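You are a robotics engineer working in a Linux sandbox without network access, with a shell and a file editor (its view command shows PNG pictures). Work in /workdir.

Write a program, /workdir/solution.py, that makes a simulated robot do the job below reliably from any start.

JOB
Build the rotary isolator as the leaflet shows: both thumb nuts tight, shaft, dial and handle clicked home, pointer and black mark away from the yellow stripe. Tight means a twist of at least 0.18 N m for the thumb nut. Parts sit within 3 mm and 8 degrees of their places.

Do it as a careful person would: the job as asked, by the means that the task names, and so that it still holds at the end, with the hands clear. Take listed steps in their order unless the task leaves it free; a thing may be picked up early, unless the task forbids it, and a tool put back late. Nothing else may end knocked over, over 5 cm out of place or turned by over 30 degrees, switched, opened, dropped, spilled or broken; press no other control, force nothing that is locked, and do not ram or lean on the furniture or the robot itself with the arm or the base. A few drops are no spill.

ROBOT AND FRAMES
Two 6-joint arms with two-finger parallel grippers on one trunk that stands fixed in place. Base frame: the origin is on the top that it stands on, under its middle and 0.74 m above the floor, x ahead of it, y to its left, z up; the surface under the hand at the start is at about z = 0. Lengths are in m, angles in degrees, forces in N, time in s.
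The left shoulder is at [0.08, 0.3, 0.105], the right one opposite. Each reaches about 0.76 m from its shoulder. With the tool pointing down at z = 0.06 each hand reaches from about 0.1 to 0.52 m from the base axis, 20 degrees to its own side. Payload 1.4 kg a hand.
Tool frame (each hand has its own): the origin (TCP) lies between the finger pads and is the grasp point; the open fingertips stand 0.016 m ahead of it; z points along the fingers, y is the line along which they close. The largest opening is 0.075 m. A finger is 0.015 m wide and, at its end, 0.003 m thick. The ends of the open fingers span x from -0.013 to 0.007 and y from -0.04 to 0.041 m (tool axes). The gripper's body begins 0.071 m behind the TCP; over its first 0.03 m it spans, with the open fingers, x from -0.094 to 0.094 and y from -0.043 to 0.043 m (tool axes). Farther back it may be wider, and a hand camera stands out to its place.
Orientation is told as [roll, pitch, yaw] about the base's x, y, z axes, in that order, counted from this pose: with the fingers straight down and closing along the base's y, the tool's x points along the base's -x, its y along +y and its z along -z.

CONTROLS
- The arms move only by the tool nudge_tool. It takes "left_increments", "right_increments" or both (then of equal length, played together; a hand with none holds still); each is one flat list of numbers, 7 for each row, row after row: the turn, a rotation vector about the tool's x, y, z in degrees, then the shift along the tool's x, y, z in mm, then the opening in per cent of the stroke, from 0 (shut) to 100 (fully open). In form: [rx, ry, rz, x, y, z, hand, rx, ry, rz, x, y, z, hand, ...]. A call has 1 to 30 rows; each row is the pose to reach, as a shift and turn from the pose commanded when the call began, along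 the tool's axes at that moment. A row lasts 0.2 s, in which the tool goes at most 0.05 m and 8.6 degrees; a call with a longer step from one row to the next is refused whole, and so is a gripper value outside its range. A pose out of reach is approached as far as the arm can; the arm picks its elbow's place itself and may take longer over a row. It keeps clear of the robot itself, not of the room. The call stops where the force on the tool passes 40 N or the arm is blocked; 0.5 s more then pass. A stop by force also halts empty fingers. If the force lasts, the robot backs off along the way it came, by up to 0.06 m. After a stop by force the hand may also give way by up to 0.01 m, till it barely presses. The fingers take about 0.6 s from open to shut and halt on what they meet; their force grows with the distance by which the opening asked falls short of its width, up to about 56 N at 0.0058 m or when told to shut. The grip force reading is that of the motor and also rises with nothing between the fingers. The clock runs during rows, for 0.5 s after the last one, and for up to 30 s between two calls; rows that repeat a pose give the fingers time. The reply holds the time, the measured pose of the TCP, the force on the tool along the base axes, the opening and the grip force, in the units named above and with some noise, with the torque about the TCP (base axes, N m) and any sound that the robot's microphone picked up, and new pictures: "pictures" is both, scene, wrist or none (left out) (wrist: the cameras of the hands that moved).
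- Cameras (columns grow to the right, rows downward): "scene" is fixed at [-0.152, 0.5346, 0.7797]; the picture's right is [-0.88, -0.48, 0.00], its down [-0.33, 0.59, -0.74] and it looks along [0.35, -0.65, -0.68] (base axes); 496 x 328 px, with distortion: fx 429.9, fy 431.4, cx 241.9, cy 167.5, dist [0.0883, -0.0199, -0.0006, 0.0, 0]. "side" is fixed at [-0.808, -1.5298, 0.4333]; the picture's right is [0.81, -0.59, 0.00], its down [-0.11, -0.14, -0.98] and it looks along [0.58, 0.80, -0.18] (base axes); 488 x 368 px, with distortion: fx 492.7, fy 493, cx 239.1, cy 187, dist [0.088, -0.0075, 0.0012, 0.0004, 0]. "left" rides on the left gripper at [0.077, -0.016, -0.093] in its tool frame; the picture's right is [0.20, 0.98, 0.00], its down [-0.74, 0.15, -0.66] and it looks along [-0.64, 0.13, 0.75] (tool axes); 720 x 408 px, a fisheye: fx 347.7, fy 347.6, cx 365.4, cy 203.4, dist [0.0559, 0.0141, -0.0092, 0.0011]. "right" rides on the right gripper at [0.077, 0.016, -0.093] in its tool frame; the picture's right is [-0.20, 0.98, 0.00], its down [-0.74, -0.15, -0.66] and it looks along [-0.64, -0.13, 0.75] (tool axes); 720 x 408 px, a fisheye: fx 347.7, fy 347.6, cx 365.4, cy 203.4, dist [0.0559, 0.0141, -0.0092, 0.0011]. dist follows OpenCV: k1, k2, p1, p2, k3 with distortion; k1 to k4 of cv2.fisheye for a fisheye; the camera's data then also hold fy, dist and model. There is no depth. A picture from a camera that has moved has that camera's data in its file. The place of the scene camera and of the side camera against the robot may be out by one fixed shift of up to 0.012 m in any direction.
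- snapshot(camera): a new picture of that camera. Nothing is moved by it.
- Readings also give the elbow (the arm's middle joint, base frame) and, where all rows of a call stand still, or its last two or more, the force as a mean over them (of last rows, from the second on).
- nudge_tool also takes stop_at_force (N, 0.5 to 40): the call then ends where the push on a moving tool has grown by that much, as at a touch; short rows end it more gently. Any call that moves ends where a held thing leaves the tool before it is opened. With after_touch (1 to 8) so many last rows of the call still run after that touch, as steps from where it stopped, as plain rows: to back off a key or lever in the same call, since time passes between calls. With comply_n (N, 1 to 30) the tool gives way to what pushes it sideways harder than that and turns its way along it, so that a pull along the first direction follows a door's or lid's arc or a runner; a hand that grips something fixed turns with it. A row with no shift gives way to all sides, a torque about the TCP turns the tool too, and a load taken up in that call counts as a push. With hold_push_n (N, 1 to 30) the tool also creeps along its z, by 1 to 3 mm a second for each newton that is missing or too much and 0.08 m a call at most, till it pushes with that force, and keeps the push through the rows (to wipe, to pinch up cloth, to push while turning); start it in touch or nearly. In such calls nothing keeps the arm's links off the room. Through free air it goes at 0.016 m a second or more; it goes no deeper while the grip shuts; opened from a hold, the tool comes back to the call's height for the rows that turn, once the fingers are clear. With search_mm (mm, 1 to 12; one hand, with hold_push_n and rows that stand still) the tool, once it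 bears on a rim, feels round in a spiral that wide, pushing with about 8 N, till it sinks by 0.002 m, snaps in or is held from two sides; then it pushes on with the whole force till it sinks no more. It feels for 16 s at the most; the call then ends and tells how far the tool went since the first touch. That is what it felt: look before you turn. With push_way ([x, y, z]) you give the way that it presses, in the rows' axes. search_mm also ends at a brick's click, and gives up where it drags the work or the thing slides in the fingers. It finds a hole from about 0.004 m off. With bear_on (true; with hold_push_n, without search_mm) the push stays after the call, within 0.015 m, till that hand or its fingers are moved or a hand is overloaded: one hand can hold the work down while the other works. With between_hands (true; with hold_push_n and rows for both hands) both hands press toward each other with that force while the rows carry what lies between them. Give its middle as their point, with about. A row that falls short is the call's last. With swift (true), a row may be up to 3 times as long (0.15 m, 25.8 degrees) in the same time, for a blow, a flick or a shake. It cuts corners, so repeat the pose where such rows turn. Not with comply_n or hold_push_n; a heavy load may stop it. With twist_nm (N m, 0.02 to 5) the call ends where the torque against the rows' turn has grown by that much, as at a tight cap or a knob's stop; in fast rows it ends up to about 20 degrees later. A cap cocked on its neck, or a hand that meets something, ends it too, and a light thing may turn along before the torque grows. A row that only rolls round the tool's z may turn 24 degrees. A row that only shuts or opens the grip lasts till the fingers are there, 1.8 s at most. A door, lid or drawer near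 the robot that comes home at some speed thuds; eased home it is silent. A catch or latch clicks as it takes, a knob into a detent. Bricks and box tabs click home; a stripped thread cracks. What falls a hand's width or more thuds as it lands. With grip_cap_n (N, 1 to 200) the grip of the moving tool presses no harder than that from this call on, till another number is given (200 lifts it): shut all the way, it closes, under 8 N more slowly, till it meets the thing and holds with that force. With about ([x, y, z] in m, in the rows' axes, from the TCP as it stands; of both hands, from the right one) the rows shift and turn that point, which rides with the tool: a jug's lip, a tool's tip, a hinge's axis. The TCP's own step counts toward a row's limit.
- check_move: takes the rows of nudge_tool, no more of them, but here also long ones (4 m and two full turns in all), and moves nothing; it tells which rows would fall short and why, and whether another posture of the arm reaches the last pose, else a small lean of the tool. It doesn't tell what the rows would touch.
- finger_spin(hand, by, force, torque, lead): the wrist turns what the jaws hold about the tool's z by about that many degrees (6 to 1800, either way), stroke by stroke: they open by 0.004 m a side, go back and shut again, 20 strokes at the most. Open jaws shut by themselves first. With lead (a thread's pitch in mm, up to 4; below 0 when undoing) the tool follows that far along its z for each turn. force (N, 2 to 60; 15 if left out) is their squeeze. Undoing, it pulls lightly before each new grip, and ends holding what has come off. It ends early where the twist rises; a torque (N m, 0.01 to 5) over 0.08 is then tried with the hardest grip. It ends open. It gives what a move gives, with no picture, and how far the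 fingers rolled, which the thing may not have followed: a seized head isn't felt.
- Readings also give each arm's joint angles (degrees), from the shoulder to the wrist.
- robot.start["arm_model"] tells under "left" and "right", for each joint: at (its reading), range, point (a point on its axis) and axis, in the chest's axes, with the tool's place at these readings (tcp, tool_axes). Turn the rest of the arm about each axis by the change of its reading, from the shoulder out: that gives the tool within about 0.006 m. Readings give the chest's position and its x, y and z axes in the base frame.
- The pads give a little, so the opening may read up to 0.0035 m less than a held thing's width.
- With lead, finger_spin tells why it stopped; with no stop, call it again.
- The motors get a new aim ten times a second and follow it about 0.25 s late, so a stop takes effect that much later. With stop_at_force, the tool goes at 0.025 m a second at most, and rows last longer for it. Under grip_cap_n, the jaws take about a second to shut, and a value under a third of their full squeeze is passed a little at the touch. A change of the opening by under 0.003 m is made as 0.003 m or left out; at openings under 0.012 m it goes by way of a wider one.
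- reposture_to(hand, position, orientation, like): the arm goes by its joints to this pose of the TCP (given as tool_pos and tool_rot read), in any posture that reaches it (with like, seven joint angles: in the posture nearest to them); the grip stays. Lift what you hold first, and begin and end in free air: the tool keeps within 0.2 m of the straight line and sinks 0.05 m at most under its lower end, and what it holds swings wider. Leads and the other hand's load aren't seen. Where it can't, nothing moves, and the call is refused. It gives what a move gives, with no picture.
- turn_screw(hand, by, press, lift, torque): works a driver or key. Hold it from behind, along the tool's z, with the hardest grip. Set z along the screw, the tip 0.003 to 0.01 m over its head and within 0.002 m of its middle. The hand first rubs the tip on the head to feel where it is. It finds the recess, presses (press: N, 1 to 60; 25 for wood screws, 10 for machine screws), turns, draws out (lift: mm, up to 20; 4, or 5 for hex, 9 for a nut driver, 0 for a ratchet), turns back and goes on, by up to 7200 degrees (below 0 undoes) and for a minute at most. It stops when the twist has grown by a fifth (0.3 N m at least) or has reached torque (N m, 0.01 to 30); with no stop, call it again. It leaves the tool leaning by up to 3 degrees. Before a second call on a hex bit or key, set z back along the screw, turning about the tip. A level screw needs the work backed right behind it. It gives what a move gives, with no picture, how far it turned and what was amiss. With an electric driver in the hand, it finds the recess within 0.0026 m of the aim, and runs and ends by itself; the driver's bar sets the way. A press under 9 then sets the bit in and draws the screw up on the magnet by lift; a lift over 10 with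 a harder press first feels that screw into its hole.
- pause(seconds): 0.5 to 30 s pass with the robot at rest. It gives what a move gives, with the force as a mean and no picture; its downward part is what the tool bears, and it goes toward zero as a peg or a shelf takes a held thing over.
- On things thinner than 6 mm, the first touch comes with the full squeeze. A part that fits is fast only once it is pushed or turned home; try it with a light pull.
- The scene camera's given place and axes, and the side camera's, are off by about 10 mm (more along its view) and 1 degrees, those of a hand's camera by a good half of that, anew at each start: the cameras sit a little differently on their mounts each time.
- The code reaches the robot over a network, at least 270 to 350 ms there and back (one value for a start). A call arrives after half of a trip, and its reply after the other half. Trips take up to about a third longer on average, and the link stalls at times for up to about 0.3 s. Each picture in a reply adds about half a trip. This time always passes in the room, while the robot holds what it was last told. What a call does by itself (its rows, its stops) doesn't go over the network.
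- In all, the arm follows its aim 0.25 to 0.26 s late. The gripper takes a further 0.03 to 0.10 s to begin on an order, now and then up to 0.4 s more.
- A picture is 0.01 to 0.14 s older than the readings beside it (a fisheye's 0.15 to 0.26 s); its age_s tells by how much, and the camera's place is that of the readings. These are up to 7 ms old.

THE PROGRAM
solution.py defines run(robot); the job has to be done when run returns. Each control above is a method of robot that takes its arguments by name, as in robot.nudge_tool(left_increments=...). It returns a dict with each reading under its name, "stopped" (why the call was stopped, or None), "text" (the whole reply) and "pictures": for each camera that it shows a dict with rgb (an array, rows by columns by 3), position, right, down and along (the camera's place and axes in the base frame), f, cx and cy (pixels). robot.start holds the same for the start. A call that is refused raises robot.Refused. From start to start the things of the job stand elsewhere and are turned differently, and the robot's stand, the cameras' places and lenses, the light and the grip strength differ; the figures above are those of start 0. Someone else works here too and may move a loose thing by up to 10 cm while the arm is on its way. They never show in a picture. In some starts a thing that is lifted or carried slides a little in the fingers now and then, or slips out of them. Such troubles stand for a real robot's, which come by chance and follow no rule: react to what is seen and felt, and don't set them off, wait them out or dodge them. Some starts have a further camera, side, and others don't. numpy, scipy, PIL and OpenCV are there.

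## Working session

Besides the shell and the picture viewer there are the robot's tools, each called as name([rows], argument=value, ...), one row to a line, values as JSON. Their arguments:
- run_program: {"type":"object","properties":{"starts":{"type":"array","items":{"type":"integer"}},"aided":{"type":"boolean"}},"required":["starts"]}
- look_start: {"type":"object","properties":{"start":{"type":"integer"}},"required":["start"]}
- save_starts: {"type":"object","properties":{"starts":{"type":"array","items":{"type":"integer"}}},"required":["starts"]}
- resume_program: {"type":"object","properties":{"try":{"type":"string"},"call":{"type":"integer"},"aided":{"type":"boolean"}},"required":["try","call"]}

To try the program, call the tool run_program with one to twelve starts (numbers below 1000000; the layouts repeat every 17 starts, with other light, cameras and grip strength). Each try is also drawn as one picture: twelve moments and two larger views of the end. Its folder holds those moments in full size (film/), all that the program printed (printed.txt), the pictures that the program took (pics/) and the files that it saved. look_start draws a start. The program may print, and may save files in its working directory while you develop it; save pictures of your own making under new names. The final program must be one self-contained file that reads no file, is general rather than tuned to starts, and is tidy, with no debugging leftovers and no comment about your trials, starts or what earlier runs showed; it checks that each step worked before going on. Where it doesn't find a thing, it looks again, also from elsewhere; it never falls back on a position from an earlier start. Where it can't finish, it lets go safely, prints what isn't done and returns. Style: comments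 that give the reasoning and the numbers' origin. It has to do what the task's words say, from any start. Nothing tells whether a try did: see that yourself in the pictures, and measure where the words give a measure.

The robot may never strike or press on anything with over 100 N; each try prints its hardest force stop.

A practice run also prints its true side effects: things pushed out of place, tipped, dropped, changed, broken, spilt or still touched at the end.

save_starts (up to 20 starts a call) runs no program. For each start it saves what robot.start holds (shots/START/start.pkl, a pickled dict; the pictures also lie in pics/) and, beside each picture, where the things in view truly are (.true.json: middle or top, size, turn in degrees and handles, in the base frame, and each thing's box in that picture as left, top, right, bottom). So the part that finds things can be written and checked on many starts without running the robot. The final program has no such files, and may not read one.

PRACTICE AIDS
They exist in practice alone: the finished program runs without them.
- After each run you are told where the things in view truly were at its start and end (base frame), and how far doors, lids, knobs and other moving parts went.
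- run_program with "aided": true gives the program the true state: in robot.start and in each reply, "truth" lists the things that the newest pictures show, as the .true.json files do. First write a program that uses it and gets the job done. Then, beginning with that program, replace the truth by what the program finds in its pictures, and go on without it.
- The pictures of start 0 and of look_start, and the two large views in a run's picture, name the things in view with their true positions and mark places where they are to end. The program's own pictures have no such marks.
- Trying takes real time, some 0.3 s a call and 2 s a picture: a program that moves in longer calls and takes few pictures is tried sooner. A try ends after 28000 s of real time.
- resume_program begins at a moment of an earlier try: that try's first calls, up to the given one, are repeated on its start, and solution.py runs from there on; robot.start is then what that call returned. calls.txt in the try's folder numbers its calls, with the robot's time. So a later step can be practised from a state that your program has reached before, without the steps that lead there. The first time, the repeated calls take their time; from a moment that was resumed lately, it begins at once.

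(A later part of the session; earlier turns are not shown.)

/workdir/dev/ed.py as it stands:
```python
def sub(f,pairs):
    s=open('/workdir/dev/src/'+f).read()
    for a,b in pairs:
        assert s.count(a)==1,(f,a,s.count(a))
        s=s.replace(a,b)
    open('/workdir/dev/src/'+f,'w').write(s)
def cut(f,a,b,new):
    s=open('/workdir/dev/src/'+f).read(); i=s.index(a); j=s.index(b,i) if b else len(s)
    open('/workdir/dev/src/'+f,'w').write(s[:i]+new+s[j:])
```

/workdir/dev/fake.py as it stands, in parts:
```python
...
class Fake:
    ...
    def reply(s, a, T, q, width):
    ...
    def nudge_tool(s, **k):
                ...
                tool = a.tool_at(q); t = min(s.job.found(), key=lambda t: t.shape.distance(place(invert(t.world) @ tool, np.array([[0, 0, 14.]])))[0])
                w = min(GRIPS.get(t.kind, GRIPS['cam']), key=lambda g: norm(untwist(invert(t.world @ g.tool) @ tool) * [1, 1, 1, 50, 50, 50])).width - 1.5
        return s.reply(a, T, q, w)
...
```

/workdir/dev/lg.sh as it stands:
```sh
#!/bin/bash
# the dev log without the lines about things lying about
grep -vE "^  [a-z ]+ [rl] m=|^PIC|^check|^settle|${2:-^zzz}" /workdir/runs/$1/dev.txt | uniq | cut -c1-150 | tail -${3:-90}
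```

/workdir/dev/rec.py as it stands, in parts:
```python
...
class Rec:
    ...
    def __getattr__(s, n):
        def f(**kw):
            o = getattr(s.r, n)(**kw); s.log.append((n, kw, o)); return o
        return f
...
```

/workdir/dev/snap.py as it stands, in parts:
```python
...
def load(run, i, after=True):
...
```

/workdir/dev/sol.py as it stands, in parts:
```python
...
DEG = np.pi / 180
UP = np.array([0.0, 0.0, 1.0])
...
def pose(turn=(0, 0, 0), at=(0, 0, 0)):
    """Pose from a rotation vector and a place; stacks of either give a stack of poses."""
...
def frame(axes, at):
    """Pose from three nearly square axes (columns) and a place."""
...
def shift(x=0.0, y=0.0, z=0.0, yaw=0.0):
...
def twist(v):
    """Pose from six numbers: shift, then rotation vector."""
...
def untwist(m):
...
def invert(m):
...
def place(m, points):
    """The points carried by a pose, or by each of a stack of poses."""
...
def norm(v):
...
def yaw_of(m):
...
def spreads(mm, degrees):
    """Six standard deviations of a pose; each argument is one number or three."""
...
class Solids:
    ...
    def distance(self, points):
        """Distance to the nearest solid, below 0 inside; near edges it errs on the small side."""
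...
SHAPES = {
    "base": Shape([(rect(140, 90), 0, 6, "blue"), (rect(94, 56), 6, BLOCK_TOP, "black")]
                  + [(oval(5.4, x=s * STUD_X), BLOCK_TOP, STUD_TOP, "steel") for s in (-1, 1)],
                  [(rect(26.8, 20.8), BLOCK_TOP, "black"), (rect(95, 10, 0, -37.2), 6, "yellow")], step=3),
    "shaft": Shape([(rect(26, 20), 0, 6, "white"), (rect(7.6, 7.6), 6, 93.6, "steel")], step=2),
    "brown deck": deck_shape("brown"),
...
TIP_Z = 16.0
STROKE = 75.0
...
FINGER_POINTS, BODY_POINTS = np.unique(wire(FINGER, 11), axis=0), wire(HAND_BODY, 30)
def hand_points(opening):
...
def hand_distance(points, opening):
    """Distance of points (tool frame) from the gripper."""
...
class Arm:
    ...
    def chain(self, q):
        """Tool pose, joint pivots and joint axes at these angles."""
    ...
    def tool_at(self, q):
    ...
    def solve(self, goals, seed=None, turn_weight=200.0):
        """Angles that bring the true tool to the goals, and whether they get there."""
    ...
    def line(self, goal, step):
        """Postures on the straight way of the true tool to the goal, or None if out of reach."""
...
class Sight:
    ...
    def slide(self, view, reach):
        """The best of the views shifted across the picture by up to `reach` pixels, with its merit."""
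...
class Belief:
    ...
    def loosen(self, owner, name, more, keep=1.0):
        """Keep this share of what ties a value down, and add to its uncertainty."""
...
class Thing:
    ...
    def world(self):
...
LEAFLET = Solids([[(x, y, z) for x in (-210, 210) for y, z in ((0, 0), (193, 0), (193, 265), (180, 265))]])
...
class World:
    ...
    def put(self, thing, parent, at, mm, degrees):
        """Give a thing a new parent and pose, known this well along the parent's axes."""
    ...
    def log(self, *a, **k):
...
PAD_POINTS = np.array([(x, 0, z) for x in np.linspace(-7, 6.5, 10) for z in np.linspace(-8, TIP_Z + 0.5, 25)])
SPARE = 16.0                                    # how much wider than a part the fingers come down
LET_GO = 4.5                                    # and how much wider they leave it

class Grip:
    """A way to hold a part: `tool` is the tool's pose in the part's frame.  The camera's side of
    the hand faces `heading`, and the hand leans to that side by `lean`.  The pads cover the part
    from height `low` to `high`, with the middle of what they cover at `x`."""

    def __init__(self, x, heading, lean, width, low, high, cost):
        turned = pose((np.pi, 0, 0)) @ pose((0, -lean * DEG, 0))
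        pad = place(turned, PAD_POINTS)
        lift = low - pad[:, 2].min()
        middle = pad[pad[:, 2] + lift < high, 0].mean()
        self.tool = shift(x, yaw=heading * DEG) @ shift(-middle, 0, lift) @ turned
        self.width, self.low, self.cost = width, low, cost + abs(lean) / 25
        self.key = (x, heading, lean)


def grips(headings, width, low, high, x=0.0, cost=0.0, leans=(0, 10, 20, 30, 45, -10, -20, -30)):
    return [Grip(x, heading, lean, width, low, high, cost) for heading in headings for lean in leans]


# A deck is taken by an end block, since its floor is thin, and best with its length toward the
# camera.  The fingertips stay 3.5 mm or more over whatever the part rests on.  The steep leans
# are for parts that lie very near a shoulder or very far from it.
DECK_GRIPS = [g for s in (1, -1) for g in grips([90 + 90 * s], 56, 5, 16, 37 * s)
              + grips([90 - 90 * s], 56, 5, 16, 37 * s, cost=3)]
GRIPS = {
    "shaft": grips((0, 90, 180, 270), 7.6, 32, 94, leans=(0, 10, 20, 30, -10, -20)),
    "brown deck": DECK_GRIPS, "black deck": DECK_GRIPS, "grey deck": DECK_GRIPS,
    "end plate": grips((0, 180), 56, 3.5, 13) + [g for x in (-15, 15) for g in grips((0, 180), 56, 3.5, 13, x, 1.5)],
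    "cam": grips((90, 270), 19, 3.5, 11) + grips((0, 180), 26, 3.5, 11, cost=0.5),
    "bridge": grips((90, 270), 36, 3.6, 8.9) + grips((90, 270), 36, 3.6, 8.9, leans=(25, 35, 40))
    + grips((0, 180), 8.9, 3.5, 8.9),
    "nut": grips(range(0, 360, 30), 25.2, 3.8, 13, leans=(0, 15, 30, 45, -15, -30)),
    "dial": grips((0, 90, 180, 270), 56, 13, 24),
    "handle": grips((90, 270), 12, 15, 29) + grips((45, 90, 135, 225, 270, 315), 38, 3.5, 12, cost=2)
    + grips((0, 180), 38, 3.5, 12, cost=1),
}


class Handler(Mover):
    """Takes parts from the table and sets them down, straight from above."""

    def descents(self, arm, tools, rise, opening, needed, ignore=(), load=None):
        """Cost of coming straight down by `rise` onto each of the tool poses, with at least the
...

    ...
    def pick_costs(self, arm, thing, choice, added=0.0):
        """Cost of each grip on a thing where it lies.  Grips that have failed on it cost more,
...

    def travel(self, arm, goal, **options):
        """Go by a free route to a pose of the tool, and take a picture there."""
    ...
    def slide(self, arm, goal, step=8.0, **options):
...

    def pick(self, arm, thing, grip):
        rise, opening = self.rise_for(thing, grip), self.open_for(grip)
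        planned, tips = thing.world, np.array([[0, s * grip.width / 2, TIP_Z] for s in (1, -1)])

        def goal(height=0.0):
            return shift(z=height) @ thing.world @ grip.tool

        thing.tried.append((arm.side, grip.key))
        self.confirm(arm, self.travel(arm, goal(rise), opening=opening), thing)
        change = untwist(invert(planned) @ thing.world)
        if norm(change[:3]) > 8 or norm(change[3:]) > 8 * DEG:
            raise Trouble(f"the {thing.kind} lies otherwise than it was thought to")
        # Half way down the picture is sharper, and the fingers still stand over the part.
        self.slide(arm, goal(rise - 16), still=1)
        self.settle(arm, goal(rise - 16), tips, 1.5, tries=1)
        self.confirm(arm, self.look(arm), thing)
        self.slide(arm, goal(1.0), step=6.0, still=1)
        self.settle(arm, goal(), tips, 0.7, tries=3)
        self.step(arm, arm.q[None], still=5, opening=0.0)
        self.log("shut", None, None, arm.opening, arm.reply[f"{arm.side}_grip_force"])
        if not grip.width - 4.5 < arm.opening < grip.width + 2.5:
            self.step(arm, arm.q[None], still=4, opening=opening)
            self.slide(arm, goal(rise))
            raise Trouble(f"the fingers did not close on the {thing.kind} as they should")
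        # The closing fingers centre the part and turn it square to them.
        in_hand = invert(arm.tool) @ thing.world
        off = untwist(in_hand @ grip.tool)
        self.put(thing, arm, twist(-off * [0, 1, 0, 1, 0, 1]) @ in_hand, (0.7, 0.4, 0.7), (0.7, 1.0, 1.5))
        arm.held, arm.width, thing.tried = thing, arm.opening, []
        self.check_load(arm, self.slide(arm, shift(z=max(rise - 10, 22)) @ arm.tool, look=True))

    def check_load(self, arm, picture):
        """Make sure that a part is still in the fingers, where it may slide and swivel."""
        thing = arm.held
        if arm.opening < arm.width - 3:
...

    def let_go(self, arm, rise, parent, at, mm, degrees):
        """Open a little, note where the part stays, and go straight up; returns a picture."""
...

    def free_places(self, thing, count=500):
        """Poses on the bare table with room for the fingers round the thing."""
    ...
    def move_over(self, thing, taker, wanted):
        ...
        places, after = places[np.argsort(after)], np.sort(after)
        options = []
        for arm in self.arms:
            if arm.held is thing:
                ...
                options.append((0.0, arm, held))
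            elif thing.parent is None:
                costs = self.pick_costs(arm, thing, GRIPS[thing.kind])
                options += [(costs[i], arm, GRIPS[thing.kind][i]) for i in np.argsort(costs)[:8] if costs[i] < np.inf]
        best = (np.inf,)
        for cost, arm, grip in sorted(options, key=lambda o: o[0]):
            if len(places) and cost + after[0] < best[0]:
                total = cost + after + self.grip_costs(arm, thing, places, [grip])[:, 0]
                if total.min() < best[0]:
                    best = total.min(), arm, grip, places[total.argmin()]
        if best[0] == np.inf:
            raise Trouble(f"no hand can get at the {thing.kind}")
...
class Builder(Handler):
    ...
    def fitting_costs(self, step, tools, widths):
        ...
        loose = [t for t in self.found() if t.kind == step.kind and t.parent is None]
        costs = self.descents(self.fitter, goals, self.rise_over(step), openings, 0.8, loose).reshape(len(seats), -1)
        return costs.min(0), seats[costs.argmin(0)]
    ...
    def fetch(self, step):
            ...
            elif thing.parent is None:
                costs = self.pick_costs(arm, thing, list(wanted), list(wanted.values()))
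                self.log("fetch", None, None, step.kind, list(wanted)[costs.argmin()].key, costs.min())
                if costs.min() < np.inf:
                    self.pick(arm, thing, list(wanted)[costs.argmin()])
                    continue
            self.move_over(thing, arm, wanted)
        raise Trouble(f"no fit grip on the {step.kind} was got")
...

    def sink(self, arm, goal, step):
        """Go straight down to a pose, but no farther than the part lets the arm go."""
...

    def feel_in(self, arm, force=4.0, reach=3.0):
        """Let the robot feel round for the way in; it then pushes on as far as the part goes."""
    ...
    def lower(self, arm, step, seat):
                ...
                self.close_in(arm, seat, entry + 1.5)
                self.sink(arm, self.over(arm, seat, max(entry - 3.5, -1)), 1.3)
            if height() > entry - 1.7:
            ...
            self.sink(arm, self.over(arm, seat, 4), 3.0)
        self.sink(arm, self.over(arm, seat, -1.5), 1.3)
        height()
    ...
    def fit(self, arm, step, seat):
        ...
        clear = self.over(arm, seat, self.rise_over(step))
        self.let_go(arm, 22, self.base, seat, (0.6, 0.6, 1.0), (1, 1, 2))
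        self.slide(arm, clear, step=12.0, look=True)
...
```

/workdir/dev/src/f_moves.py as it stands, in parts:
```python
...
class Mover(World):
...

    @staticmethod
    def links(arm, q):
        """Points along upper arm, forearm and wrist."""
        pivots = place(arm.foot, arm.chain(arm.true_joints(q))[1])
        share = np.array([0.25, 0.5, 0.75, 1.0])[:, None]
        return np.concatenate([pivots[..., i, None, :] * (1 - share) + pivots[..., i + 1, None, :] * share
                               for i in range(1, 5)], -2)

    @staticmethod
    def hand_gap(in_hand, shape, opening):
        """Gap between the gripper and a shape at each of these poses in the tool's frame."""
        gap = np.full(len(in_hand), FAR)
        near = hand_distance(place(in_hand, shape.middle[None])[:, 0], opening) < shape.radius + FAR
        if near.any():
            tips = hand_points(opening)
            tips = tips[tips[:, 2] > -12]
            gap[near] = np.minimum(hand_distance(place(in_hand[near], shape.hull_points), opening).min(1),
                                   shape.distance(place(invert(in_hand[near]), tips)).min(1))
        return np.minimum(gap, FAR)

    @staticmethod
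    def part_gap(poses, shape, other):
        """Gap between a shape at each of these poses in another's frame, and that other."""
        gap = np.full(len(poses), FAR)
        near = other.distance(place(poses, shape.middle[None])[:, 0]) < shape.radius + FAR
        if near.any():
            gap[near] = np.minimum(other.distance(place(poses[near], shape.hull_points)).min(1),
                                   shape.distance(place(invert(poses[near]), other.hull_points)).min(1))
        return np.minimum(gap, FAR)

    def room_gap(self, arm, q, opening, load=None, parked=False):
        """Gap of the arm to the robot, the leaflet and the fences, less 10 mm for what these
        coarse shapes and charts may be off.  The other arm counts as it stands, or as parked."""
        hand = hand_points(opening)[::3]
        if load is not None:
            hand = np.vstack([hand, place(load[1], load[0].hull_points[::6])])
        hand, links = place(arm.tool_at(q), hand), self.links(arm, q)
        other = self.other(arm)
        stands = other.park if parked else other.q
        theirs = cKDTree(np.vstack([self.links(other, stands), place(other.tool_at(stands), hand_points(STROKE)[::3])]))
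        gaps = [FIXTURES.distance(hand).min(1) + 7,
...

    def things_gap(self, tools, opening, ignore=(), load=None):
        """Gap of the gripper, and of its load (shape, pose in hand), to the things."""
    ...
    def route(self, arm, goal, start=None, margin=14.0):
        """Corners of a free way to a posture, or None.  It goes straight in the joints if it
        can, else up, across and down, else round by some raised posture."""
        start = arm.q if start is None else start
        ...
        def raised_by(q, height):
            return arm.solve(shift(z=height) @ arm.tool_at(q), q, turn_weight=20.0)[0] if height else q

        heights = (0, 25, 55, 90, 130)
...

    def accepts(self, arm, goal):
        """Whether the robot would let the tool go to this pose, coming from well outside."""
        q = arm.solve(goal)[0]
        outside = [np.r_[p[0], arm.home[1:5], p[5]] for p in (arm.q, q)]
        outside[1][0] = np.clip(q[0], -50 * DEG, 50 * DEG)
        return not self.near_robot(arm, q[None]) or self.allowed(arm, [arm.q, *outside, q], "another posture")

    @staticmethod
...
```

```bash
cd /workdir; bash dev/lg.sh 019_start2 'zzz' 60
```

```text
STEP 0 shaft
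fetch  shaft (0.0, 90, 0) 1.07
shut  7.0 49.3
held  [  -0.18   -0.2    47.76 -128.   -126.36    0.74]
CHECKPOINT 0h 43
held  [ -0.11  -0.07  47.77 127.81 126.37  -1.17]
at  [ 0.31  0.42 86.22 -0.06 -0.08 -0.08]
held  [ -0.13  -0.04  47.88 127.91 126.33  -1.32]
sink  [ 0.11  0.09 -0.25] [0.4 0.5 1. ] None
at  [ 0.22 -0.17  2.25 -0.06 -0.16 -0.02]
sink  [-0.1  -0.54  1.96] [ 3.5  0.7 11.5] None
at  [-0.4   0.09  0.46 -0.06 -0.16 -0.12]
press  3 [-0.29 -0.02 -0.17] [ 3.9  0.6 11.7] 
press  5 [ 0.03  0.27 -1.23] [ 4.1  0.8 13.6] heard: snap
fitted  True [-0.09 -0.26 -0.77  0.32 -0.11 -0.36]
CHECKPOINT 1 59
STEP 1 brown deck
fetch  brown deck (-37, 0, 0) 1.13
shut  55.4 49.9
held  [  37.22   -0.58   22.31 -179.76    1.46    0.08]
CHECKPOINT 1h 69
held  [  37.5    -0.34   21.95 -179.45    1.3     0.49]
at  [  1.48   0.55 100.35   0.15  -0.06  -0.12]
held  [  37.45   -0.43   22.09 -179.49    1.34    0.19]
sink  [ 0.44 -1.18 -1.76] [1.3 0.8 0.2] None
at  [ 1.25  0.32 82.81 -0.09 -0.11 -0.02]
held  [  37.45   -0.47   22.14 -179.52    1.33    0.04]
sink  [-0.87 -1.12  1.46] [ 2.9  1.2 -0.7] None
at  [ 1.1  -0.9  65.03  0.06 -0.11  0.03]
sink  [-1.04 -0.32  3.33] [ 0.4 -0.1  1. ] None
sink  [-0.8  -0.73  2.85] [ 1.1 -0.1 -0.1] None
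at  [ 0.73 -0.81  1.42  0.04 -0.11  0.03]
fitted  True [ 0.61 -0.41 -0.72  0.17  0.08  0.26]
CHECKPOINT 2 93
STEP 2 cam
fetch  cam (0.0, 90, 0) inf
TROUBLE no hand can get at the cam
STEP 2 cam
fetch  cam (0.0, 90, 0) inf
TROUBLE no hand can get at the cam
STEP 2 cam
fetch  cam (0.0, 90, 0) inf
TROUBLE no hand can get at the cam
```

```bash
cd /workdir/dev; cat > /tmp/e1.py <<'E'
import sys; sys.path.insert(0,'/workdir/dev')
from ed import *
cut('f_moves.py','    def room_gap','    def things_gap','''    @staticmethod
    def own_gap(arm, q, opening):
        """Gap of a hand to the robot's fixtures and to its own shoulder.  The robot's check of
        moves keeps the camera 55 mm from the upper arm's axis, and the palm 80 mm from the front
        of the shoulder; it goes by the readings."""
        gripper = hand_points(opening)
        gripper, true = gripper[gripper[:, 0] < 10][::3], arm.tool_at(q)
        tool, pivots, _ = arm.chain(q)
        points = place(tool, np.vstack([arm.mount[:3, 3], gripper])) - pivots[:, 1:2]
        bone = pivots[:, 2:3] - pivots[:, 1:2]
        off = norm(points - bone * np.clip((points * bone).sum(-1, keepdims=True) / norm(bone[0]) ** 2, 0, 1))
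        front = arm.shoulder + (pivots[:, 1] - pivots[:, 0]) * [2.2, 2.2, 0] + 112 * UP
        return np.min([off[:, 0] - 52, off[:, 1:].min(1) - 35,
                       norm(place(tool, np.array([[-37.0, 0, -66]]))[:, 0] - front) - 76,
                       FIXTURES.distance(place(true, gripper)).min(1) - 3,
                       FIXTURES.distance((true @ arm.mount)[:, :3, 3]) - 18], axis=0)

    def room_gap(self, arm, q, opening, load=None, parked=False):
        """Gap of the arm to the robot, and to the leaflet and the fences less 10 mm for what the
        chart may be off.  The other arm counts as it stands, or as parked."""
        tools, gaps = arm.tool_at(q), [self.own_gap(arm, q, opening)]
        hand, links = place(tools, hand_points(opening)[::3]), self.links(arm, q)
        if load is not None:
            part = place(tools @ load[1], load[0].hull_points[::6])
            gaps.append(FIXTURES.distance(part + 2 * UP).min(1))
            hand = np.concatenate([hand, part], 1)
        other = self.other(arm)
        stands = other.park if parked else other.q
        theirs = cKDTree(np.vstack([self.links(other, stands), place(other.tool_at(stands), hand_points(STROKE)[::3])]))
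        gaps += [theirs.query(hand[:, ::4])[0].min(1) - LINK_RADIUS - 10, theirs.query(links)[0].min(1) - 2 * LINK_RADIUS - 10]
        for points, radius in ((hand, 10), (links, LINK_RADIUS + 10)):
            gaps.append(-(points[..., :2] @ self.fences[:, :2].T + self.fences[:, 2]).max((1, 2)) - radius)
            if self.leaflet is not None:
                gaps.append(LEAFLET.distance(place(invert(self.leaflet), points)).min(1) - radius)
        if not self.surveyed:
            # Until the table is known, stay over the height of any part and near the shoulder.
            gaps += [hand[..., 2].min(1) - 115, 370 - norm(hand[..., :2] - arm.shoulder[:2]).max(1)]
        return np.min(gaps, axis=0)

''')
sub('f_moves.py',[('''            return arm.solve(shift(z=height) @ arm.tool_at(q), q, turn_weight=20.0)[0] if height else q
''','''            goal = shift(z=max(height - 55, 0)) @ arm.tool_at(q) @ shift(z=-min(height, 55))
            return arm.solve(goal, q, turn_weight=20.0)[0] if height else q
'''),
('else up, across and down, else round','else back along the fingers, across and in, else round'),
('''    def accepts(self, arm, goal):
        """Whether the robot would let the tool go to this pose, coming from well outside."""
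        q = arm.solve(goal)[0]
        outside = [np.r_[p[0], arm.home[1:5], p[5]] for p in (arm.q, q)]
        outside[1][0] = np.clip(q[0], -50 * DEG, 50 * DEG)
        return not self.near_robot(arm, q[None]) or self.allowed(arm, [arm.q, *outside, q], "another posture")
''','''    def accepts(self, arm, goal):
        """Whether the robot would let the tool go to this pose, coming from well outside."""
        q = arm.solve(goal)[0]
        outside = [np.r_[p[0], arm.home[1:5], p[5]] for p in (arm.q, q)]
        outside[1][0] = np.clip(q[0], -50 * DEG, 50 * DEG)
        return not self.near_robot(arm, q[None]) or self.allowed(arm, [arm.q, *outside, q], "another posture")
''')])

cut('g_hands.py','class Grip:','class Handler','''class Grip:
    """A way to hold a part: `held` is the tool's pose in the part's frame.  The camera's side of
    the hand faces `heading`, and the hand leans to that side by `lean`.  The pads cover the part
    from height `low` to `high`, with the middle of what they cover at `x`.  The hand comes to
    the pose `tool`; if that is `askew` or `aside`, the closing fingers turn and push the part."""

    def __init__(self, x, heading, lean, width, low, high, cost, askew=0, aside=0):
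        turned = pose((np.pi, 0, 0)) @ pose((0, -lean * DEG, 0))
        pad = place(turned, PAD_POINTS)
        lift = low - pad[:, 2].min()
        middle = pad[pad[:, 2] + lift < high, 0].mean()
        self.held = shift(x, yaw=heading * DEG) @ shift(-middle, 0, lift) @ turned
        self.tool = shift(x, yaw=(heading + askew) * DEG) @ shift(-middle, aside, lift) @ turned
        self.width, self.low, self.rough = width, low, bool(askew or aside)
        self.opening = STROKE if self.rough else min(width + SPARE, STROKE)
        self.cost = cost + abs(lean) / 25 + abs(askew) / 20 + abs(aside) / 4
        self.key = (x, heading, lean, askew, aside)


def grips(headings, width, low, high, x=0.0, cost=0.0, leans=(0, 10, 20, 30, 45, -10, -20, -30), askew=(0,), aside=(0,)):
    return [Grip(x, heading, lean, width, low, high, cost, *more)
            for heading, lean, *more in itertools.product(headings, leans, askew, aside)]


# A deck is taken by an end block, since its floor is thin, and best with its length toward the
# camera.  The fingertips stay 3.5 mm or more over whatever the part rests on.  The steep leans
# are for parts that lie very near a shoulder or very far from it.
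DECK_GRIPS = [g for s in (1, -1) for g in grips([90 + 90 * s], 56, 5, 16, 37 * s)
              + grips([90 - 90 * s], 56, 5, 16, 37 * s, cost=3)]
GRIPS = {
    "shaft": grips((0, 90, 180, 270), 7.6, 32, 94, leans=(0, 10, 20, 30, -10, -20)),
    "brown deck": DECK_GRIPS, "black deck": DECK_GRIPS, "grey deck": DECK_GRIPS,
    "end plate": grips((0, 180), 56, 3.5, 13) + [g for x in (-15, 15) for g in grips((0, 180), 56, 3.5, 13, x, 1.5)],
    "cam": grips((90, 270), 19, 3.5, 11) + grips((0, 180), 26, 3.5, 11, cost=0.5),
    "bridge": grips((90, 270), 36, 3.6, 8.9) + grips((90, 270), 36, 3.6, 8.9, leans=(25, 35, 40))
    + grips((0, 180), 8.9, 3.5, 8.9),
    "nut": grips(range(0, 360, 30), 25.2, 3.8, 13, leans=(0, 15, 30, 45, -15, -30)),
    "dial": grips((0, 90, 180, 270), 56, 13, 24),
    "handle": grips((90, 270), 12, 15, 29) + grips((45, 90, 135, 225, 270, 315), 38, 3.5, 12, cost=2)
    + grips((0, 180), 38, 3.5, 12, cost=1),
}


def rough_grips(kind):
    """Further grips that do for bringing a part out of a corner."""
    def ways(headings, width, low, high, xs=(0,), askew=(0,), aside=(0,)):
        return [g for x in xs for g in grips(headings, width, low, high, x, 2, (-35, -25, 0, 25, 42), askew, aside)]

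    if kind == "shaft":
        found = ways((0, 90, 180, 270), 7.6, 32, 94, askew=(-30, -15, 15, 30))
    elif kind == "cam":
        found = [g for h in range(0, 360, 20) for g in ways([h], norm(np.array([26 * np.cos(h * DEG), 19 * np.sin(h * DEG)])),
                                                            3.5, 11, aside=(-14, 0, 14))]
    elif kind == "bridge":
        found = ways((0, 180), 8.9, 3.5, 8.9, (-11, 0, 11), range(-60, 61, 20), (-12, 0, 12)) + ways((90, 270), 36, 3.6, 8.9)
    elif kind == "nut":
        found = ways(range(0, 360, 30), 25.2, 3.8, 13, aside=(-14, 0, 14))
    elif kind == "handle":
        found = ways(range(0, 360, 20), 38, 3.5, 12, aside=(-11, 0, 11))
    elif kind == "dial":
        found = ways((0, 90, 180, 270), 56, 13, 24, (-15, 0, 15), (-15, 0, 15))
    else:
        found = ways((0, 180), 56, *((3.5, 5) if kind == "end plate" else (5, 16)), (-39, 39), (-15, 0, 15))
    return [g for g in found if hand_distance(place(invert(g.tool), SHAPES[kind].hull_points), g.opening).min() > 2.5]


''')
cut('g_hands.py','    def descents','    def travel','''    def descents(self, arm, tools, rise, opening, needed, ignore=(), load=None, upright=False):
        """Cost of coming from `rise` away onto each of the tool poses, along the fingers or else
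        `upright`, with at least the `needed` gap to the things; infinite where that can't be done."""
        cost = np.zeros(len(tools))
        rise, opening = np.broadcast_arrays(rise, opening, cost)[:2]
        q, back = arm.solve(tools)[0], rise[:, None] * (UP if upright else -tools[:, :3, 2])
        for share in (0, 1, 0.15, 0.4, 0.7):
            for width in np.unique(opening[np.isfinite(cost)]):
                i = np.flatnonzero(np.isfinite(cost) & (opening == width))
                at = pose(at=share * back[i]) @ tools[i]
                there, reached = arm.solve(at, q[i])
                # Leave the joints some play, for a closer look will shift the pose a little.
                play = np.minimum(there - arm.low, arm.high - there).min(1) / DEG
                cost[i[~reached | (play < 1)]] = np.inf
                keep = np.isfinite(cost[i])
                if keep.any():
                    i, at, there, play = i[keep], at[keep], there[keep], play[keep]
                    room = self.room_gap(arm, there, width, load, parked=True)
                    near = self.things_gap(at, width, ignore, load) - needed
                    floor = place(at, BODY_POINTS)[..., 2].min(1) - 8
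                    worst = np.minimum(np.minimum(room, near), floor)
                    cost[i] += np.where(worst < 0, np.inf, 0.6 / (1 + np.abs(worst) / 2) + 0.6 / play
                                        + 1 / (1 + (room / 6) ** 2))
        return cost

    @staticmethod
    def rise_for(thing, grip):
        return thing.shape.top - grip.low + 22

    def grip_costs(self, arm, thing, places, choice, loaded=False):
        """Cost of each grip (columns) on the thing if it stood at each of the places (rows)."""
        tools = (places[:, None] @ np.array([g.held if loaded else g.tool for g in choice])).reshape(-1, 4, 4)
        rise, opening, own = np.tile([(self.rise_for(thing, g), g.opening, g.cost) for g in choice], (len(places), 1)).T
        return (self.descents(arm, tools, rise, opening, 3.0, [thing]) + own).reshape(len(places), -1)

    def best_grips(self, arm, thing, choice, added=0.0, count=1):
        """The cheapest grips on a thing where it lies that the robot's own check passes, each
        with its cost.  Grips that have failed on this thing cost more."""
        costs = self.grip_costs(arm, thing, thing.world[None], choice)[0] + added
        costs += [2.5 * thing.tried.count((arm.side, g.key)) for g in choice]
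        ranked = [(costs[i], choice[i]) for i in np.argsort(costs)[:60] if costs[i] < np.inf]
        return list(itertools.islice(((cost, g) for cost, g in ranked if all(
            self.accepts(arm, thing.world @ g.tool @ shift(z=-back)) for back in (0, self.rise_for(thing, g)))), count))

''')
cut('g_hands.py','    def pick(self','    def check_load','''    def pick(self, arm, thing, grip):
        """Take a part from the table, coming and going along the fingers."""
        rise, planned = self.rise_for(thing, grip), thing.world
        tips = np.array([[0, s * grip.width / 2, TIP_Z] for s in (1, -1)])

        def goal(back=0.0):
            return thing.world @ grip.tool @ shift(z=-back)

        thing.tried.append((arm.side, grip.key))
        self.confirm(arm, self.travel(arm, goal(rise), opening=grip.opening), thing)
        change = untwist(invert(planned) @ thing.world)
        if norm(change[:3]) > 8 or norm(change[3:]) > 8 * DEG:
            raise Trouble(f"the {thing.kind} lies otherwise than it was thought to")
        # Half way down the picture is sharper, and the fingers still stand over the part.
        self.slide(arm, goal(rise - 16), still=1)
        self.settle(arm, goal(rise - 16), tips, 1.5, tries=1)
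        self.confirm(arm, self.look(arm), thing)
        self.slide(arm, goal(1.0), step=6.0, still=1)
        self.settle(arm, goal(), tips, 0.7, tries=3)
        self.step(arm, arm.q[None], still=5, opening=0.0)
        self.log("shut", None, None, arm.opening, arm.reply[f"{arm.side}_grip_force"])
        if not grip.width - 4.5 < arm.opening < grip.width + 2.5:
            self.step(arm, arm.q[None], still=4, opening=grip.opening)
            self.slide(arm, goal(rise))
            raise Trouble(f"the fingers did not close on the {thing.kind} as they should")
        # The closing fingers centre the part and turn it square to them.
        off = untwist(invert(arm.tool) @ thing.world @ grip.tool)
        self.put(thing, arm, twist(off * [1, 0, 1, 0, 1, 0]) @ invert(grip.held), (0.7, 0.4, 0.7), (0.7, 1.0, 1.5))
        if grip.rough:
            self.belief.loosen(thing, "pose", np.diag(spreads((3, 3, 0), (0, 0, 12)) ** 2))
        arm.held, arm.width, thing.tried = thing, arm.opening, []
        self.check_load(arm, self.slide(arm, arm.tool @ shift(z=-max(rise - 10, 26)), look=True))

''')
cut('g_hands.py','    def let_go','    def free_places','''    def let_go(self, arm, away, parent, at, mm, degrees):
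        """Open a little, note where the part stays, and go straight away; returns a picture."""
        thing, arm.held = arm.held, None
        self.put(thing, parent, at, mm, degrees)
        self.step(arm, arm.q[None], still=3, opening=arm.width + 1.5 + LET_GO)
        return self.slide(arm, pose(at=away) @ arm.tool, look=True)

    def sink(self, arm, goal, step):
        """Lower a part straight to a pose of the tool, or till it bears on something.  Friction
        may leave the arm short with no force on it; it is then aimed lower."""
        path = arm.line(goal, step)
        if path is None:
            raise Trouble(f"the {arm.side} arm is at the end of its reach")
        for lower in (1.5, 3, 4.5, None):
            ran = arm.play(path, still=1, pressing=True, stop_at_force=14)
            self.log("sink", None, None, arm.tool[:3, 3] - goal[:3, 3], arm.force, str(arm.reply["stopped"])[:20])
            if not (ran and lower) or arm.force[2] > 5 or arm.tool[2, 3] < goal[2, 3] + 1:
                return
            path = arm.solve(shift(z=-lower) @ goal, arm.q)[0][None]

    def set_down(self, arm, at):
        thing = arm.held

        def goal(back):
            return at @ invert(thing.pose) @ shift(z=-back)

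        self.check_load(arm, self.travel(arm, goal(24)))
        self.slide(arm, goal(5), step=5.0, still=1)
        self.settle(arm, goal(5), place(thing.pose, thing.shape.corners), 1.5, tries=2)
        self.sink(arm, goal(-1), 1.5)
        stands, away = shift(*thing.world[:2, 3], yaw=yaw_of(thing.world)), -(thing.shape.top + 20) * arm.tool[:3, 2]
        self.confirm(arm, self.let_go(arm, away, None, stands, (2, 2, 0.15), (0.1, 0.1, 3)), thing)

''')
cut('g_hands.py','        options = []\n','        best = (np.inf,)','''        if thing.parent is None:
            options = []
            for choice in (GRIPS[thing.kind], rough_grips(thing.kind)):
                if min((o[0] for o in options), default=np.inf) > 6:
                    options += [(cost, arm, g) for arm in self.arms for cost, g in self.best_grips(arm, thing, choice, count=5)]
        else:
            grip = Grip(0, 0, 0, thing.parent.width + 1.5, 0, 99, 0)
            grip.held = invert(thing.pose)
            options = [(0.0, thing.parent, grip)]
''')
sub('g_hands.py',[('self.grip_costs(arm, thing, places, [grip])[:, 0]','self.grip_costs(arm, thing, places, [grip], loaded=True)[:, 0]'),
 ('sets them down, straight from above.','sets them down.')])
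sub('h_job.py',[('''                costs = self.pick_costs(arm, thing, list(wanted), list(wanted.values()))
                self.log("fetch", None, None, step.kind, list(wanted)[costs.argmin()].key, costs.min())
                if costs.min() < np.inf:
                    self.pick(arm, thing, list(wanted)[costs.argmin()])
                    continue
''','''                best = self.best_grips(arm, thing, list(wanted), list(wanted.values()))
                self.log("fetch", None, None, step.kind, *[(g.key, round(c, 1)) for c, g in best])
                if best:
                    self.pick(arm, thing, best[0][1])
                    continue
'''),
('openings, 0.8, loose).reshape','openings, 0.8, loose, upright=True).reshape'),
('self.let_go(arm, 22, self.base','self.let_go(arm, 22 * UP, self.base'),
('self.over(arm, seat, -1.5), 1.3)','self.over(arm, seat, -0.5), 1.3)'),
('self.over(arm, seat, max(entry - 3.5, -1)), 1.3)','self.over(arm, seat, max(entry - 3.5, -0.5)), 1.3)')])
cut('h_job.py','    def sink','    def feel_in','')
E
python3 /tmp/e1.py && bash build.sh && sed -i "s/w = min(GRIPS.get(t.kind, GRIPS\['cam'\]),/w = min(GRIPS[t.kind] + rough_grips(t.kind),/" fake.py && python3 -c "
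from sol import *
print({k:len(rough_grips(k)) for k in GRIPS})" && python3 fake.py 019_start2/ck_2.pkl; grep -E "fetch|move" /tmp/fake.txt
```

```text
{'shaft': 80, 'brown deck': 57, 'black deck': 57, 'grey deck': 57, 'end plate': 52, 'cam': 270, 'bridge': 615, 'nut': 180, 'dial': 112, 'handle': 270}
019_start2/ck_2.pkl cam:31 bridg:18 black:23 cam:19 bridg:17 grey :36 cam:18 bridg:17 end p:23 nut:18 nut:20 dial:25 handl:22 | 287 calls 105 pics 1622 rows 29 s
fetch  cam
move  cam right (0.0, 90, -20, 0, 0) 4.77 [ 169. -451.] 68.64
fetch  cam ((0.0, 180, -20, 0, 0), np.float64(3.8))
fetch  bridge ((0.0, 270, 30, 0, 0), np.float64(2.7))
fetch  black deck ((-37, 0, 10, 0, 0), np.float64(1.4))
fetch  cam ((0.0, 90, 0, 0, 0), np.float64(1.4))
fetch  bridge ((0.0, 90, 20, 0, 0), np.float64(2.2))
fetch  grey deck
move  grey deck left (37, 180, 0, 0, 0) 2.87 [235.  44.] -26.64
fetch  grey deck ((37, 180, 0, 0, 0), np.float64(1.1))
fetch  cam ((0.0, 90, 0, 0, 0), np.float64(2.1))
fetch  bridge ((0.0, 90, 20, 0, 0), np.float64(2.7))
fetch  end plate ((0.0, 180, 0, 0, 0), np.float64(1.1))
fetch  nut ((0.0, 180, 0, 0, 0), np.float64(1.4))
fetch  nut ((0.0, 90, 0, 0, 0), np.float64(1.3))
fetch  dial ((0.0, 0, 0, 0, 0), np.float64(1.3))
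fetch  handle ((0.0, 0, 0, 0, 0), np.float64(2.5))
```

```bash
cd /workdir; echo '{"ck":"019_start2/ck_2.pkl","until":11}' > dev/cfg.json
```

```text
(no output)
```

resume_program(try="019_start2", call=93)

```text
start 2: the program ran to its end; ended at 882 s after 378 calls; force stops 0; side effects: none; picture: runs/021_start2/film.png
truly, at the start (base frame, m): contact deck middle [0.221, 0.074, 0.008], turned 133.0 degrees; contact bridge middle [0.216, -0.414, 0.005], turned 161.0 degrees; switch cam middle [0.405, -0.19, 0.006], turned -103.0 degrees; contact deck middle [0.358, -0.005, 0.008], turned -144.0 degrees; contact bridge middle [0.296, -0.477, 0.005], turned -156.0 degrees; switch cam middle [0.106, -0.2, 0.006], turned -140.0 degrees; contact deck middle [0.185, 0.213, 0.008], turned 38.0 degrees; contact bridge middle [0.253, -0.573, 0.005], turned -95.0 degrees; switch cam middle [0.145, -0.35, 0.006], turned -179.0 degrees; end plate middle [0.148, -0.105, 0.007], turned -103.0 degrees; square shaft middle [0.222, -0.043, 0.047], turned -123.0 degrees; thumb nut middle [0.164, -0.564, 0.007], turned 39.0 degrees; thumb nut middle [0.412, -0.257, 0.007], turned 59.0 degrees; dial plate middle [0.291, -0.317, 0.012], turned -157.0 degrees; switch handle middle [0.405, -0.447, 0.015], turned 124.0 degrees; isolator base middle [0.295, -0.15, 0.042], turned -90.0 degrees
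truly, at the end (base frame, m): contact deck middle [0.295, -0.149, 0.024], turned -90.0 degrees; contact bridge middle [0.274, -0.149, 0.025], turned -90.0 degrees; contact deck middle [0.296, -0.149, 0.04], turned -90.0 degrees; contact bridge middle [0.274, -0.149, 0.041], turned -91.0 degrees; switch cam middle [0.295, -0.15, 0.026], turned 89.0 degrees; contact deck middle [0.296, -0.15, 0.056], turned -90.0 degrees; contact bridge middle [0.275, -0.151, 0.057], turned -90.0 degrees; switch cam middle [0.295, -0.15, 0.042], turned -90.0 degrees; end plate middle [0.295, -0.15, 0.071], turned -90.0 degrees; square shaft middle [0.295, -0.15, 0.057], turned -91.0 degrees; thumb nut middle [0.164, -0.564, 0.007], turned 39.0 degrees; thumb nut middle [0.412, -0.257, 0.007], turned 59.0 degrees; dial plate middle [0.291, -0.317, 0.012], turned -157.0 degrees; switch handle middle [0.405, -0.447, 0.015], turned 124.0 degrees; isolator base middle [0.295, -0.15, 0.042], turned -90.0 degrees; leaflet middle [0.567, -0.069, 0.133], turned -86.0 degrees
ck 2h 144; ck 3 165; ck 3h 211; ck 4 227; TROUBLE the black deck is no longer where it was seen
ck 5 268; ck 5h 279; ck 6 293; ck 6h 301; ck 7 314; ck 7h 354; ck 8 378; ck 8h 387; ck 9 409; ck 9h 418; ck 10 434; ck 10h 446; ck 11 471;
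```

View /workdir/runs/021_start2/film.png

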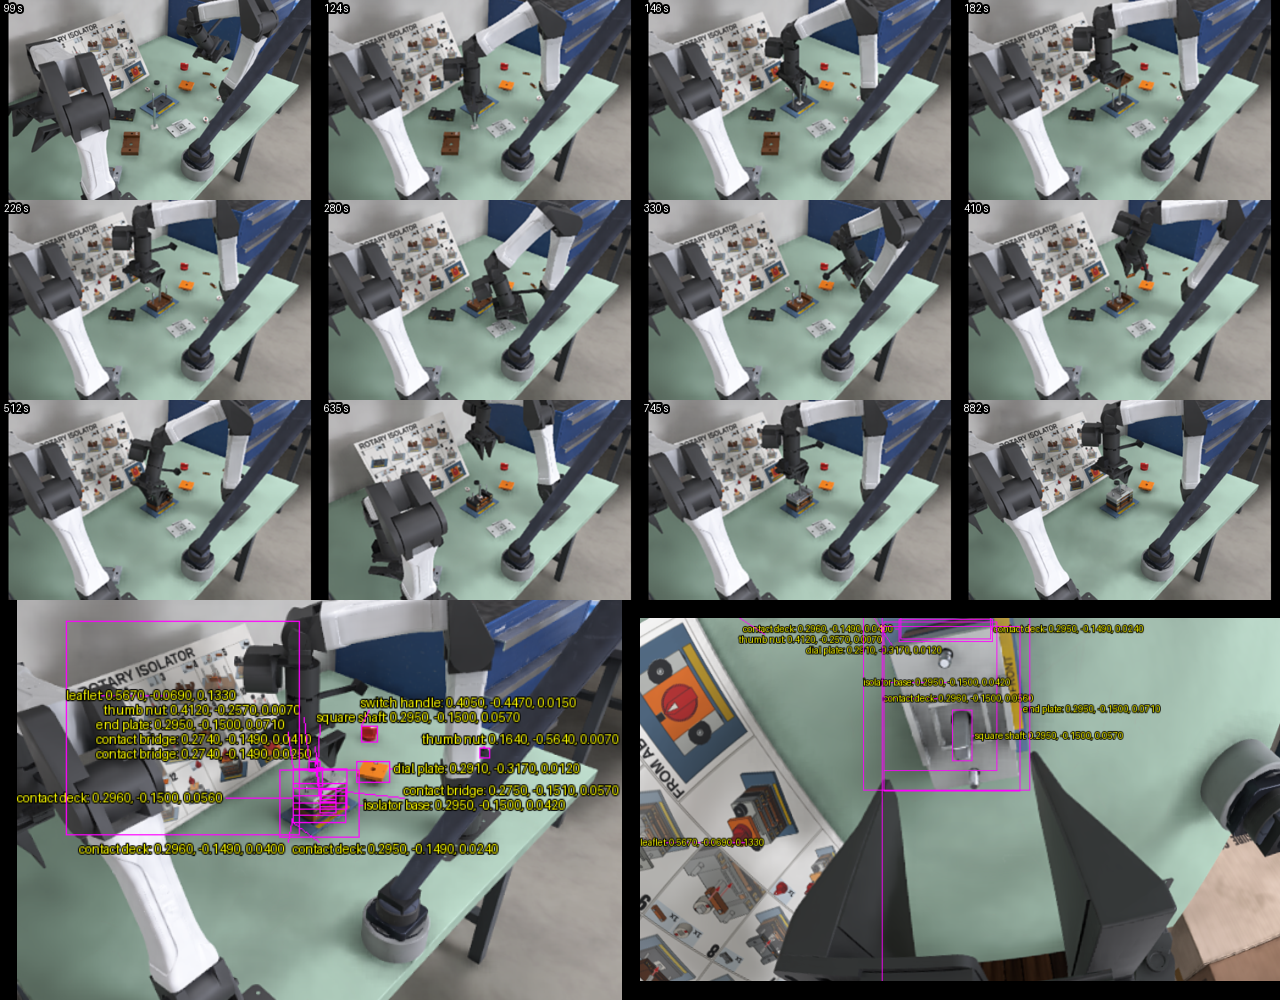

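```bash
cd /workdir; bash dev/lg.sh 021_start2 '^held|^CHECK' 200
```

```text
STEP 2 cam
fetch  cam
move  cam right (0, 120, -35, 0, 0) 10.35 [  94. -469.] -90.51
shut  18.3 49.6
sink  [1.84 1.17 2.1 ] [-1.6  0.2  2.6] None
sink  [2.29 1.69 2.02] [-1.1 -0.3  4.1] None
sink  [3.93 2.07 1.97] [-1.   0.8  6.7] None
fetch  cam ((0.0, 180, -20, 0, 0), np.float64(3.8))
shut  25.0 50.4
at  [-0.69 -0.29 94.74 -0.17 -0.33 -0.04]
sink  [ 0.61 -0.87  0.61] [1.8 0.4 0.7] None
at  [ 0.92  0.63 81.1   0.18 -0.02 -0.1 ]
sink  [ 0.52 -0.19  1.68] [-0.6  0.   1.8] None
sink  [ 0.35 -0.64 -0.1 ] [-0.2 -0.6  2.4] None
sink  [ 0.42 -0.16  1.57] [1.4 0.2 1.8] None
sink  [0.3  0.19 1.21] [ 0.3 -1.1  4.3] None
sink  [-0.02  0.64  0.83] [-0.5 -4.   8.3] None
at  [-0.81  0.05  0.36  0.08  0.47 -0.06]
fitted  True [-0.41  0.43  0.66 -0.49  0.19 -0.54]
STEP 3 bridge
fetch  bridge ((0.0, 270, 30, 0, 0), np.float64(2.7))
shut  35.1 49.8
move  bridge right (0, 0, 0, 0, 0) 3.19 [ 226. -424.] -92.49
sink  [ 0.03 -0.46  1.29] [-2.8  2.1  7.2] None
fetch  bridge ((0.0, 270, 30, 0, 0), np.float64(2.6))
shut  34.7 49.8
move  bridge right (0, 0, 0, 0, 0) 3.04 [ 205. -481.] 168.21
sink  [-0.77 -1.37  1.05] [0.1 2.  4.6] None
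sink  [-0.67 -1.56  0.64] [-0.1  4.1 11. ] None
fetch  bridge ((0.0, 270, 30, 0, 0), np.float64(2.5))
shut  34.7 49.5
at  [-0.51 -0.52 74.01 -0.63 -0.1  -0.05]
sink  [0.05 1.62 1.17] [-3.6 -3.9 12.1] None
at  [-1.61  0.15  0.68 -0.01 -0.01  0.11]
sink  [0.14 1.72 1.22] [-4.3 -4.7  9.6] None
at  [-1.65  0.21  0.72 -0.1  -0.19  0.21]
fitted  True [ 0.13 -0.46 -1.39 -0.23  0.13 -0.43]
STEP 4 black deck
fetch  black deck ((-37, 0, 10, 0, 0), np.float64(1.4))
TROUBLE the black deck is no longer where it was seen
STEP 4 black deck
fetch  black deck ((-37, 0, 20, 0, 0), np.float64(1.9))
shut  55.8 50.2
at  [-2.17 -0.32 84.68 -0.41  0.41  0.32]
sink  [-1.5  -1.14 -0.35] [1.5 0.7 0.8] None
at  [ 1.18 -1.7  68.37 -0.48 -0.37  0.08]
sink  [-0.42 -1.66  2.69] [2.1 0.4 6.2] None
at  [ 1.6  -0.5  50.13  0.13  0.09 -0.03]
feel  [-0.4 -0.9  0.3] the right tool went since the first touch: [-0.0002, 0.0013, -0.0492]
at  [ 0.7   0.36  1.01 -0.21  0.    0.11]
sink  [-0.21  0.45 -0.32] [ 0.6 -0.9  4.2] None
at  [-0.46  0.03 -0.83  0.06  0.01  0.34]
fitted  True [ 0.67 -0.1   0.29  0.62 -0.92 -0.85]
STEP 5 cam
fetch  cam ((0.0, 90, 0, 0, 0), np.float64(1.5))
shut  17.5 49.7
at  [-0.45  1.63 79.92  0.46  0.21 -0.2 ]
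sink  [-1.59  0.01 -0.31] [0.9 0.1 1.6] None
at  [ 0.14  1.69 64.19  0.31 -0.08  0.25]
sink  [-1.22 -0.44  0.46] [ 0.4 -0.1  0.7] None
sink  [-1.24 -0.83  0.71] [-0.1  1.   3.8] None
at  [-0.73  1.4   0.21  0.36 -0.08 -0.15]
fitted  True [-0.22  0.61 -0.13 -0.31  0.19  0.38]
STEP 6 bridge
fetch  bridge ((0.0, 90, 10, 0, 0), np.float64(1.8))
shut  34.7 50.0
at  [-0.14 -0.39 57.4   0.47 -0.16 -0.37]
sink  [-0.    1.64  0.89] [-0.3 -0.3  0.3] None
at  [ 1.66 -0.2   0.41 -0.27 -0.07  0.07]
sink  [0.11 1.54 0.79] [-2.1 -1.1  1.4] None
at  [ 1.56 -0.3   0.31 -0.27 -0.07  0.07]
fitted  True [ 0.54  0.81 -0.84  0.49 -0.02 -0.39]
STEP 7 grey deck
fetch  grey deck
move  grey deck left (37, 180, 0, 0, 0) 2.61 [184. 110.] -27.02
shut  55.8 50.2
sink  [-1.5  -0.22  3.99] [ 3.3 -2.5  9.6] None
fetch  grey deck ((37, 180, 0, 0, 0), np.float64(1.1))
shut  55.8 49.7
at  [ 2.01  0.66 64.77  0.01 -0.32 -0.74]
sink  [-0.84  0.19 -0.6 ] [ 2.9 -0.1  0.5] None
at  [-0.21 -0.9  51.85 -0.16 -0.09  0.02]
sink  [-0.34 -0.08  0.54] [2.9 1.3 0.1] None
at  [ 0.03 -0.24 32.09  0.06  0.07 -0.11]
sink  [-0.15 -0.35  1.84] [-0.9 -0.7  0.6] None
sink  [ 0.01 -0.78  0.85] [-1.1  1.6  0.9] None
sink  [-0.03 -0.2   2.03] [-0.6 -0.1  1. ] None
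sink  [-0.08 -0.43  1.11] [-0.8 -0.2  1. ] None
sink  [-0.09 -0.25 -0.19] [-1.3 -0.8  4.9] None
at  [ 0.22 -0.04 -0.65 -0.05  0.06 -0.12]
fitted  True [ 0.42  0.15 -1.18  0.11 -0.77  0.29]
STEP 8 cam
fetch  cam ((0.0, 180, 0, 0, 0), np.float64(2.0))
shut  25.0 50.0
at  [-0.38 -0.54 62.06  0.35  0.34  0.25]
sink  [ 0.05 -1.48  1.78] [ 0.7 -0.9 -0.6] None
sink  [ 0.21 -0.89  1.17] [0.5 1.1 1.5] None
sink  [ 0.39 -0.3   0.09] [0.4 0.7 1.2] None
at  [-0.21 -0.52 48.6  -0.45 -0.37  0.08]
sink  [ 0.58 -0.14  2.57] [-0.4 -0.5  1.3] None
sink  [0.57 0.05 2.03] [-0.8 -0.6  1.2] None
sink  [0.57 0.21 0.53] [-0.1 -0.3  1.5] None
sink  [ 0.96 -0.25  1.51] [-2.5 -1.6 -0.1] None
sink  [ 1.07 -0.26  1.21] [-0.5  0.2  1.9] None
sink  [ 0.98 -0.27  0.81] [1.1 2.1 7.4] None
at  [-0.28 -1.    0.31 -0.16 -0.16  0.35]
fitted  True [-0.27  0.18  0.13 -0.02 -0.25 -0.54]
STEP 9 bridge
fetch  bridge ((0.0, 90, 0, 0, 0), np.float64(1.9))
shut  34.7 50.1
at  [ 0.45  0.95 42.9   0.16 -0.07  0.02]
sink  [ 0.09 -0.71  1.23] [1.  1.1 1.1] None
sink  [-0.31 -0.65 -0.07] [0.7 0.2 2.2] None
at  [-0.57  0.35 -0.58 -0.01 -0.18  0.01]
sink  [-0.1  -0.74  0.13] [-1.8 -0.4 -1.3] None
at  [-0.67  0.14 -0.37 -0.02 -0.18  0.01]
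fitted  True [-1.03  0.55 -0.81 -0.42 -0.25  0.2 ]
STEP 10 end plate
fetch  end plate ((0.0, 180, 0, 0, 0), np.float64(1.1))
shut  55.4 49.4
at  [-2.1  -0.49 50.8   0.23  0.16  0.42]
sink  [-1.63 -1.63  0.1 ] [1.9 1.4 0.6] None
at  [-1.6   1.83 36.6   0.29  0.22  0.08]
sink  [-0.31 -0.86 -1.03] [1.7 2.1 0.7] None
at  [-0.85  0.38 14.47  0.04  0.06 -0.11]
sink  [-0.67 -1.11 -0.27] [ 0.9 -0.3  0.9] None
sink  [-0.6  -1.28  0.57] [0.  0.5 0.7] None
at  [-1.15  0.63  0.06 -0.14 -0.25 -0.19]
fitted  True [-0.71  0.57 -0.48 -0.09 -0.14  0.14]
```

```bash
cd /workdir; head -3 runs/021_start2/calls.txt | cut -c1-200; tail -3 runs/021_start2/calls.txt | cut -c1-200; ls runs/021_start2/pics | wc -l; grep -n -B12 -A25 "TROUBLE" runs/021_start2/dev.txt | grep -E "black|PIC|TROUBLE" | cut -c1-150
cd dev; python3 - <<'E'
import re
s=open('rec.py').read()
s=s.replace("o = getattr(s.r, n)(**kw); s.log.append((n, kw, o)); return o","t = time.time(); o = getattr(s.r, n)(**kw); o['wall'] = (t, time.time()); s.log.append((n, kw, o)); return o")
open('rec.py','w').write(s)
E
```

```text
1 4.8 s nudge_tool
2 7.8 s nudge_tool
3 11.9 s check_move
469 877.9 s nudge_tool
470 879.7 s nudge_tool
471 881.8 s nudge_tool
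182
332-STEP 4 black deck
333-fetch  black deck ((-37, 0, 10, 0, 0), np.float64(1.4))
334-PIC 29
335-  black deck     r m=0.71 e=0.56 b=0.97 k=0.69 n=283 r=144 2.49 0.68
338-PIC 30
339-  black deck     r m=0.72 e=0.55 b=0.97 k=0.77 n=321 r=131 4.3 0.76
340-  black deck     r m=0.73 e=0.52 b=0.97 k=0.87 n=322 r=131 4.52 0.76
341:TROUBLE the black deck is no longer where it was seen
342-STEP 4 black deck
343-PIC 31
350-  new black deck r m=0.73 e=0.67 b=0.88 k=0.64 n=453 r=370 [343.  23.   0.]
351-fetch  black deck ((-37, 0, 20, 0, 0), np.float64(1.9))
352-PIC 32
353-  black deck     r m=0.76 e=0.56 b=0.97 k=0.95 n=305 r=149 2.98 0.72
355-PIC 33
356-  black deck     r m=0.75 e=0.58 b=0.96 k=0.86 n=328 r=124 1.53 0.8
362-PIC 34
363-  black deck     r m=0.71 e=0.54 b=0.96 k=0.76 n=321 r=108 13.01 0.8
365-PIC 35
366-  black deck     r m=0.62 e=0.52 b=0.92 k=0.45 n=322 r=108 2.58 0.79
```

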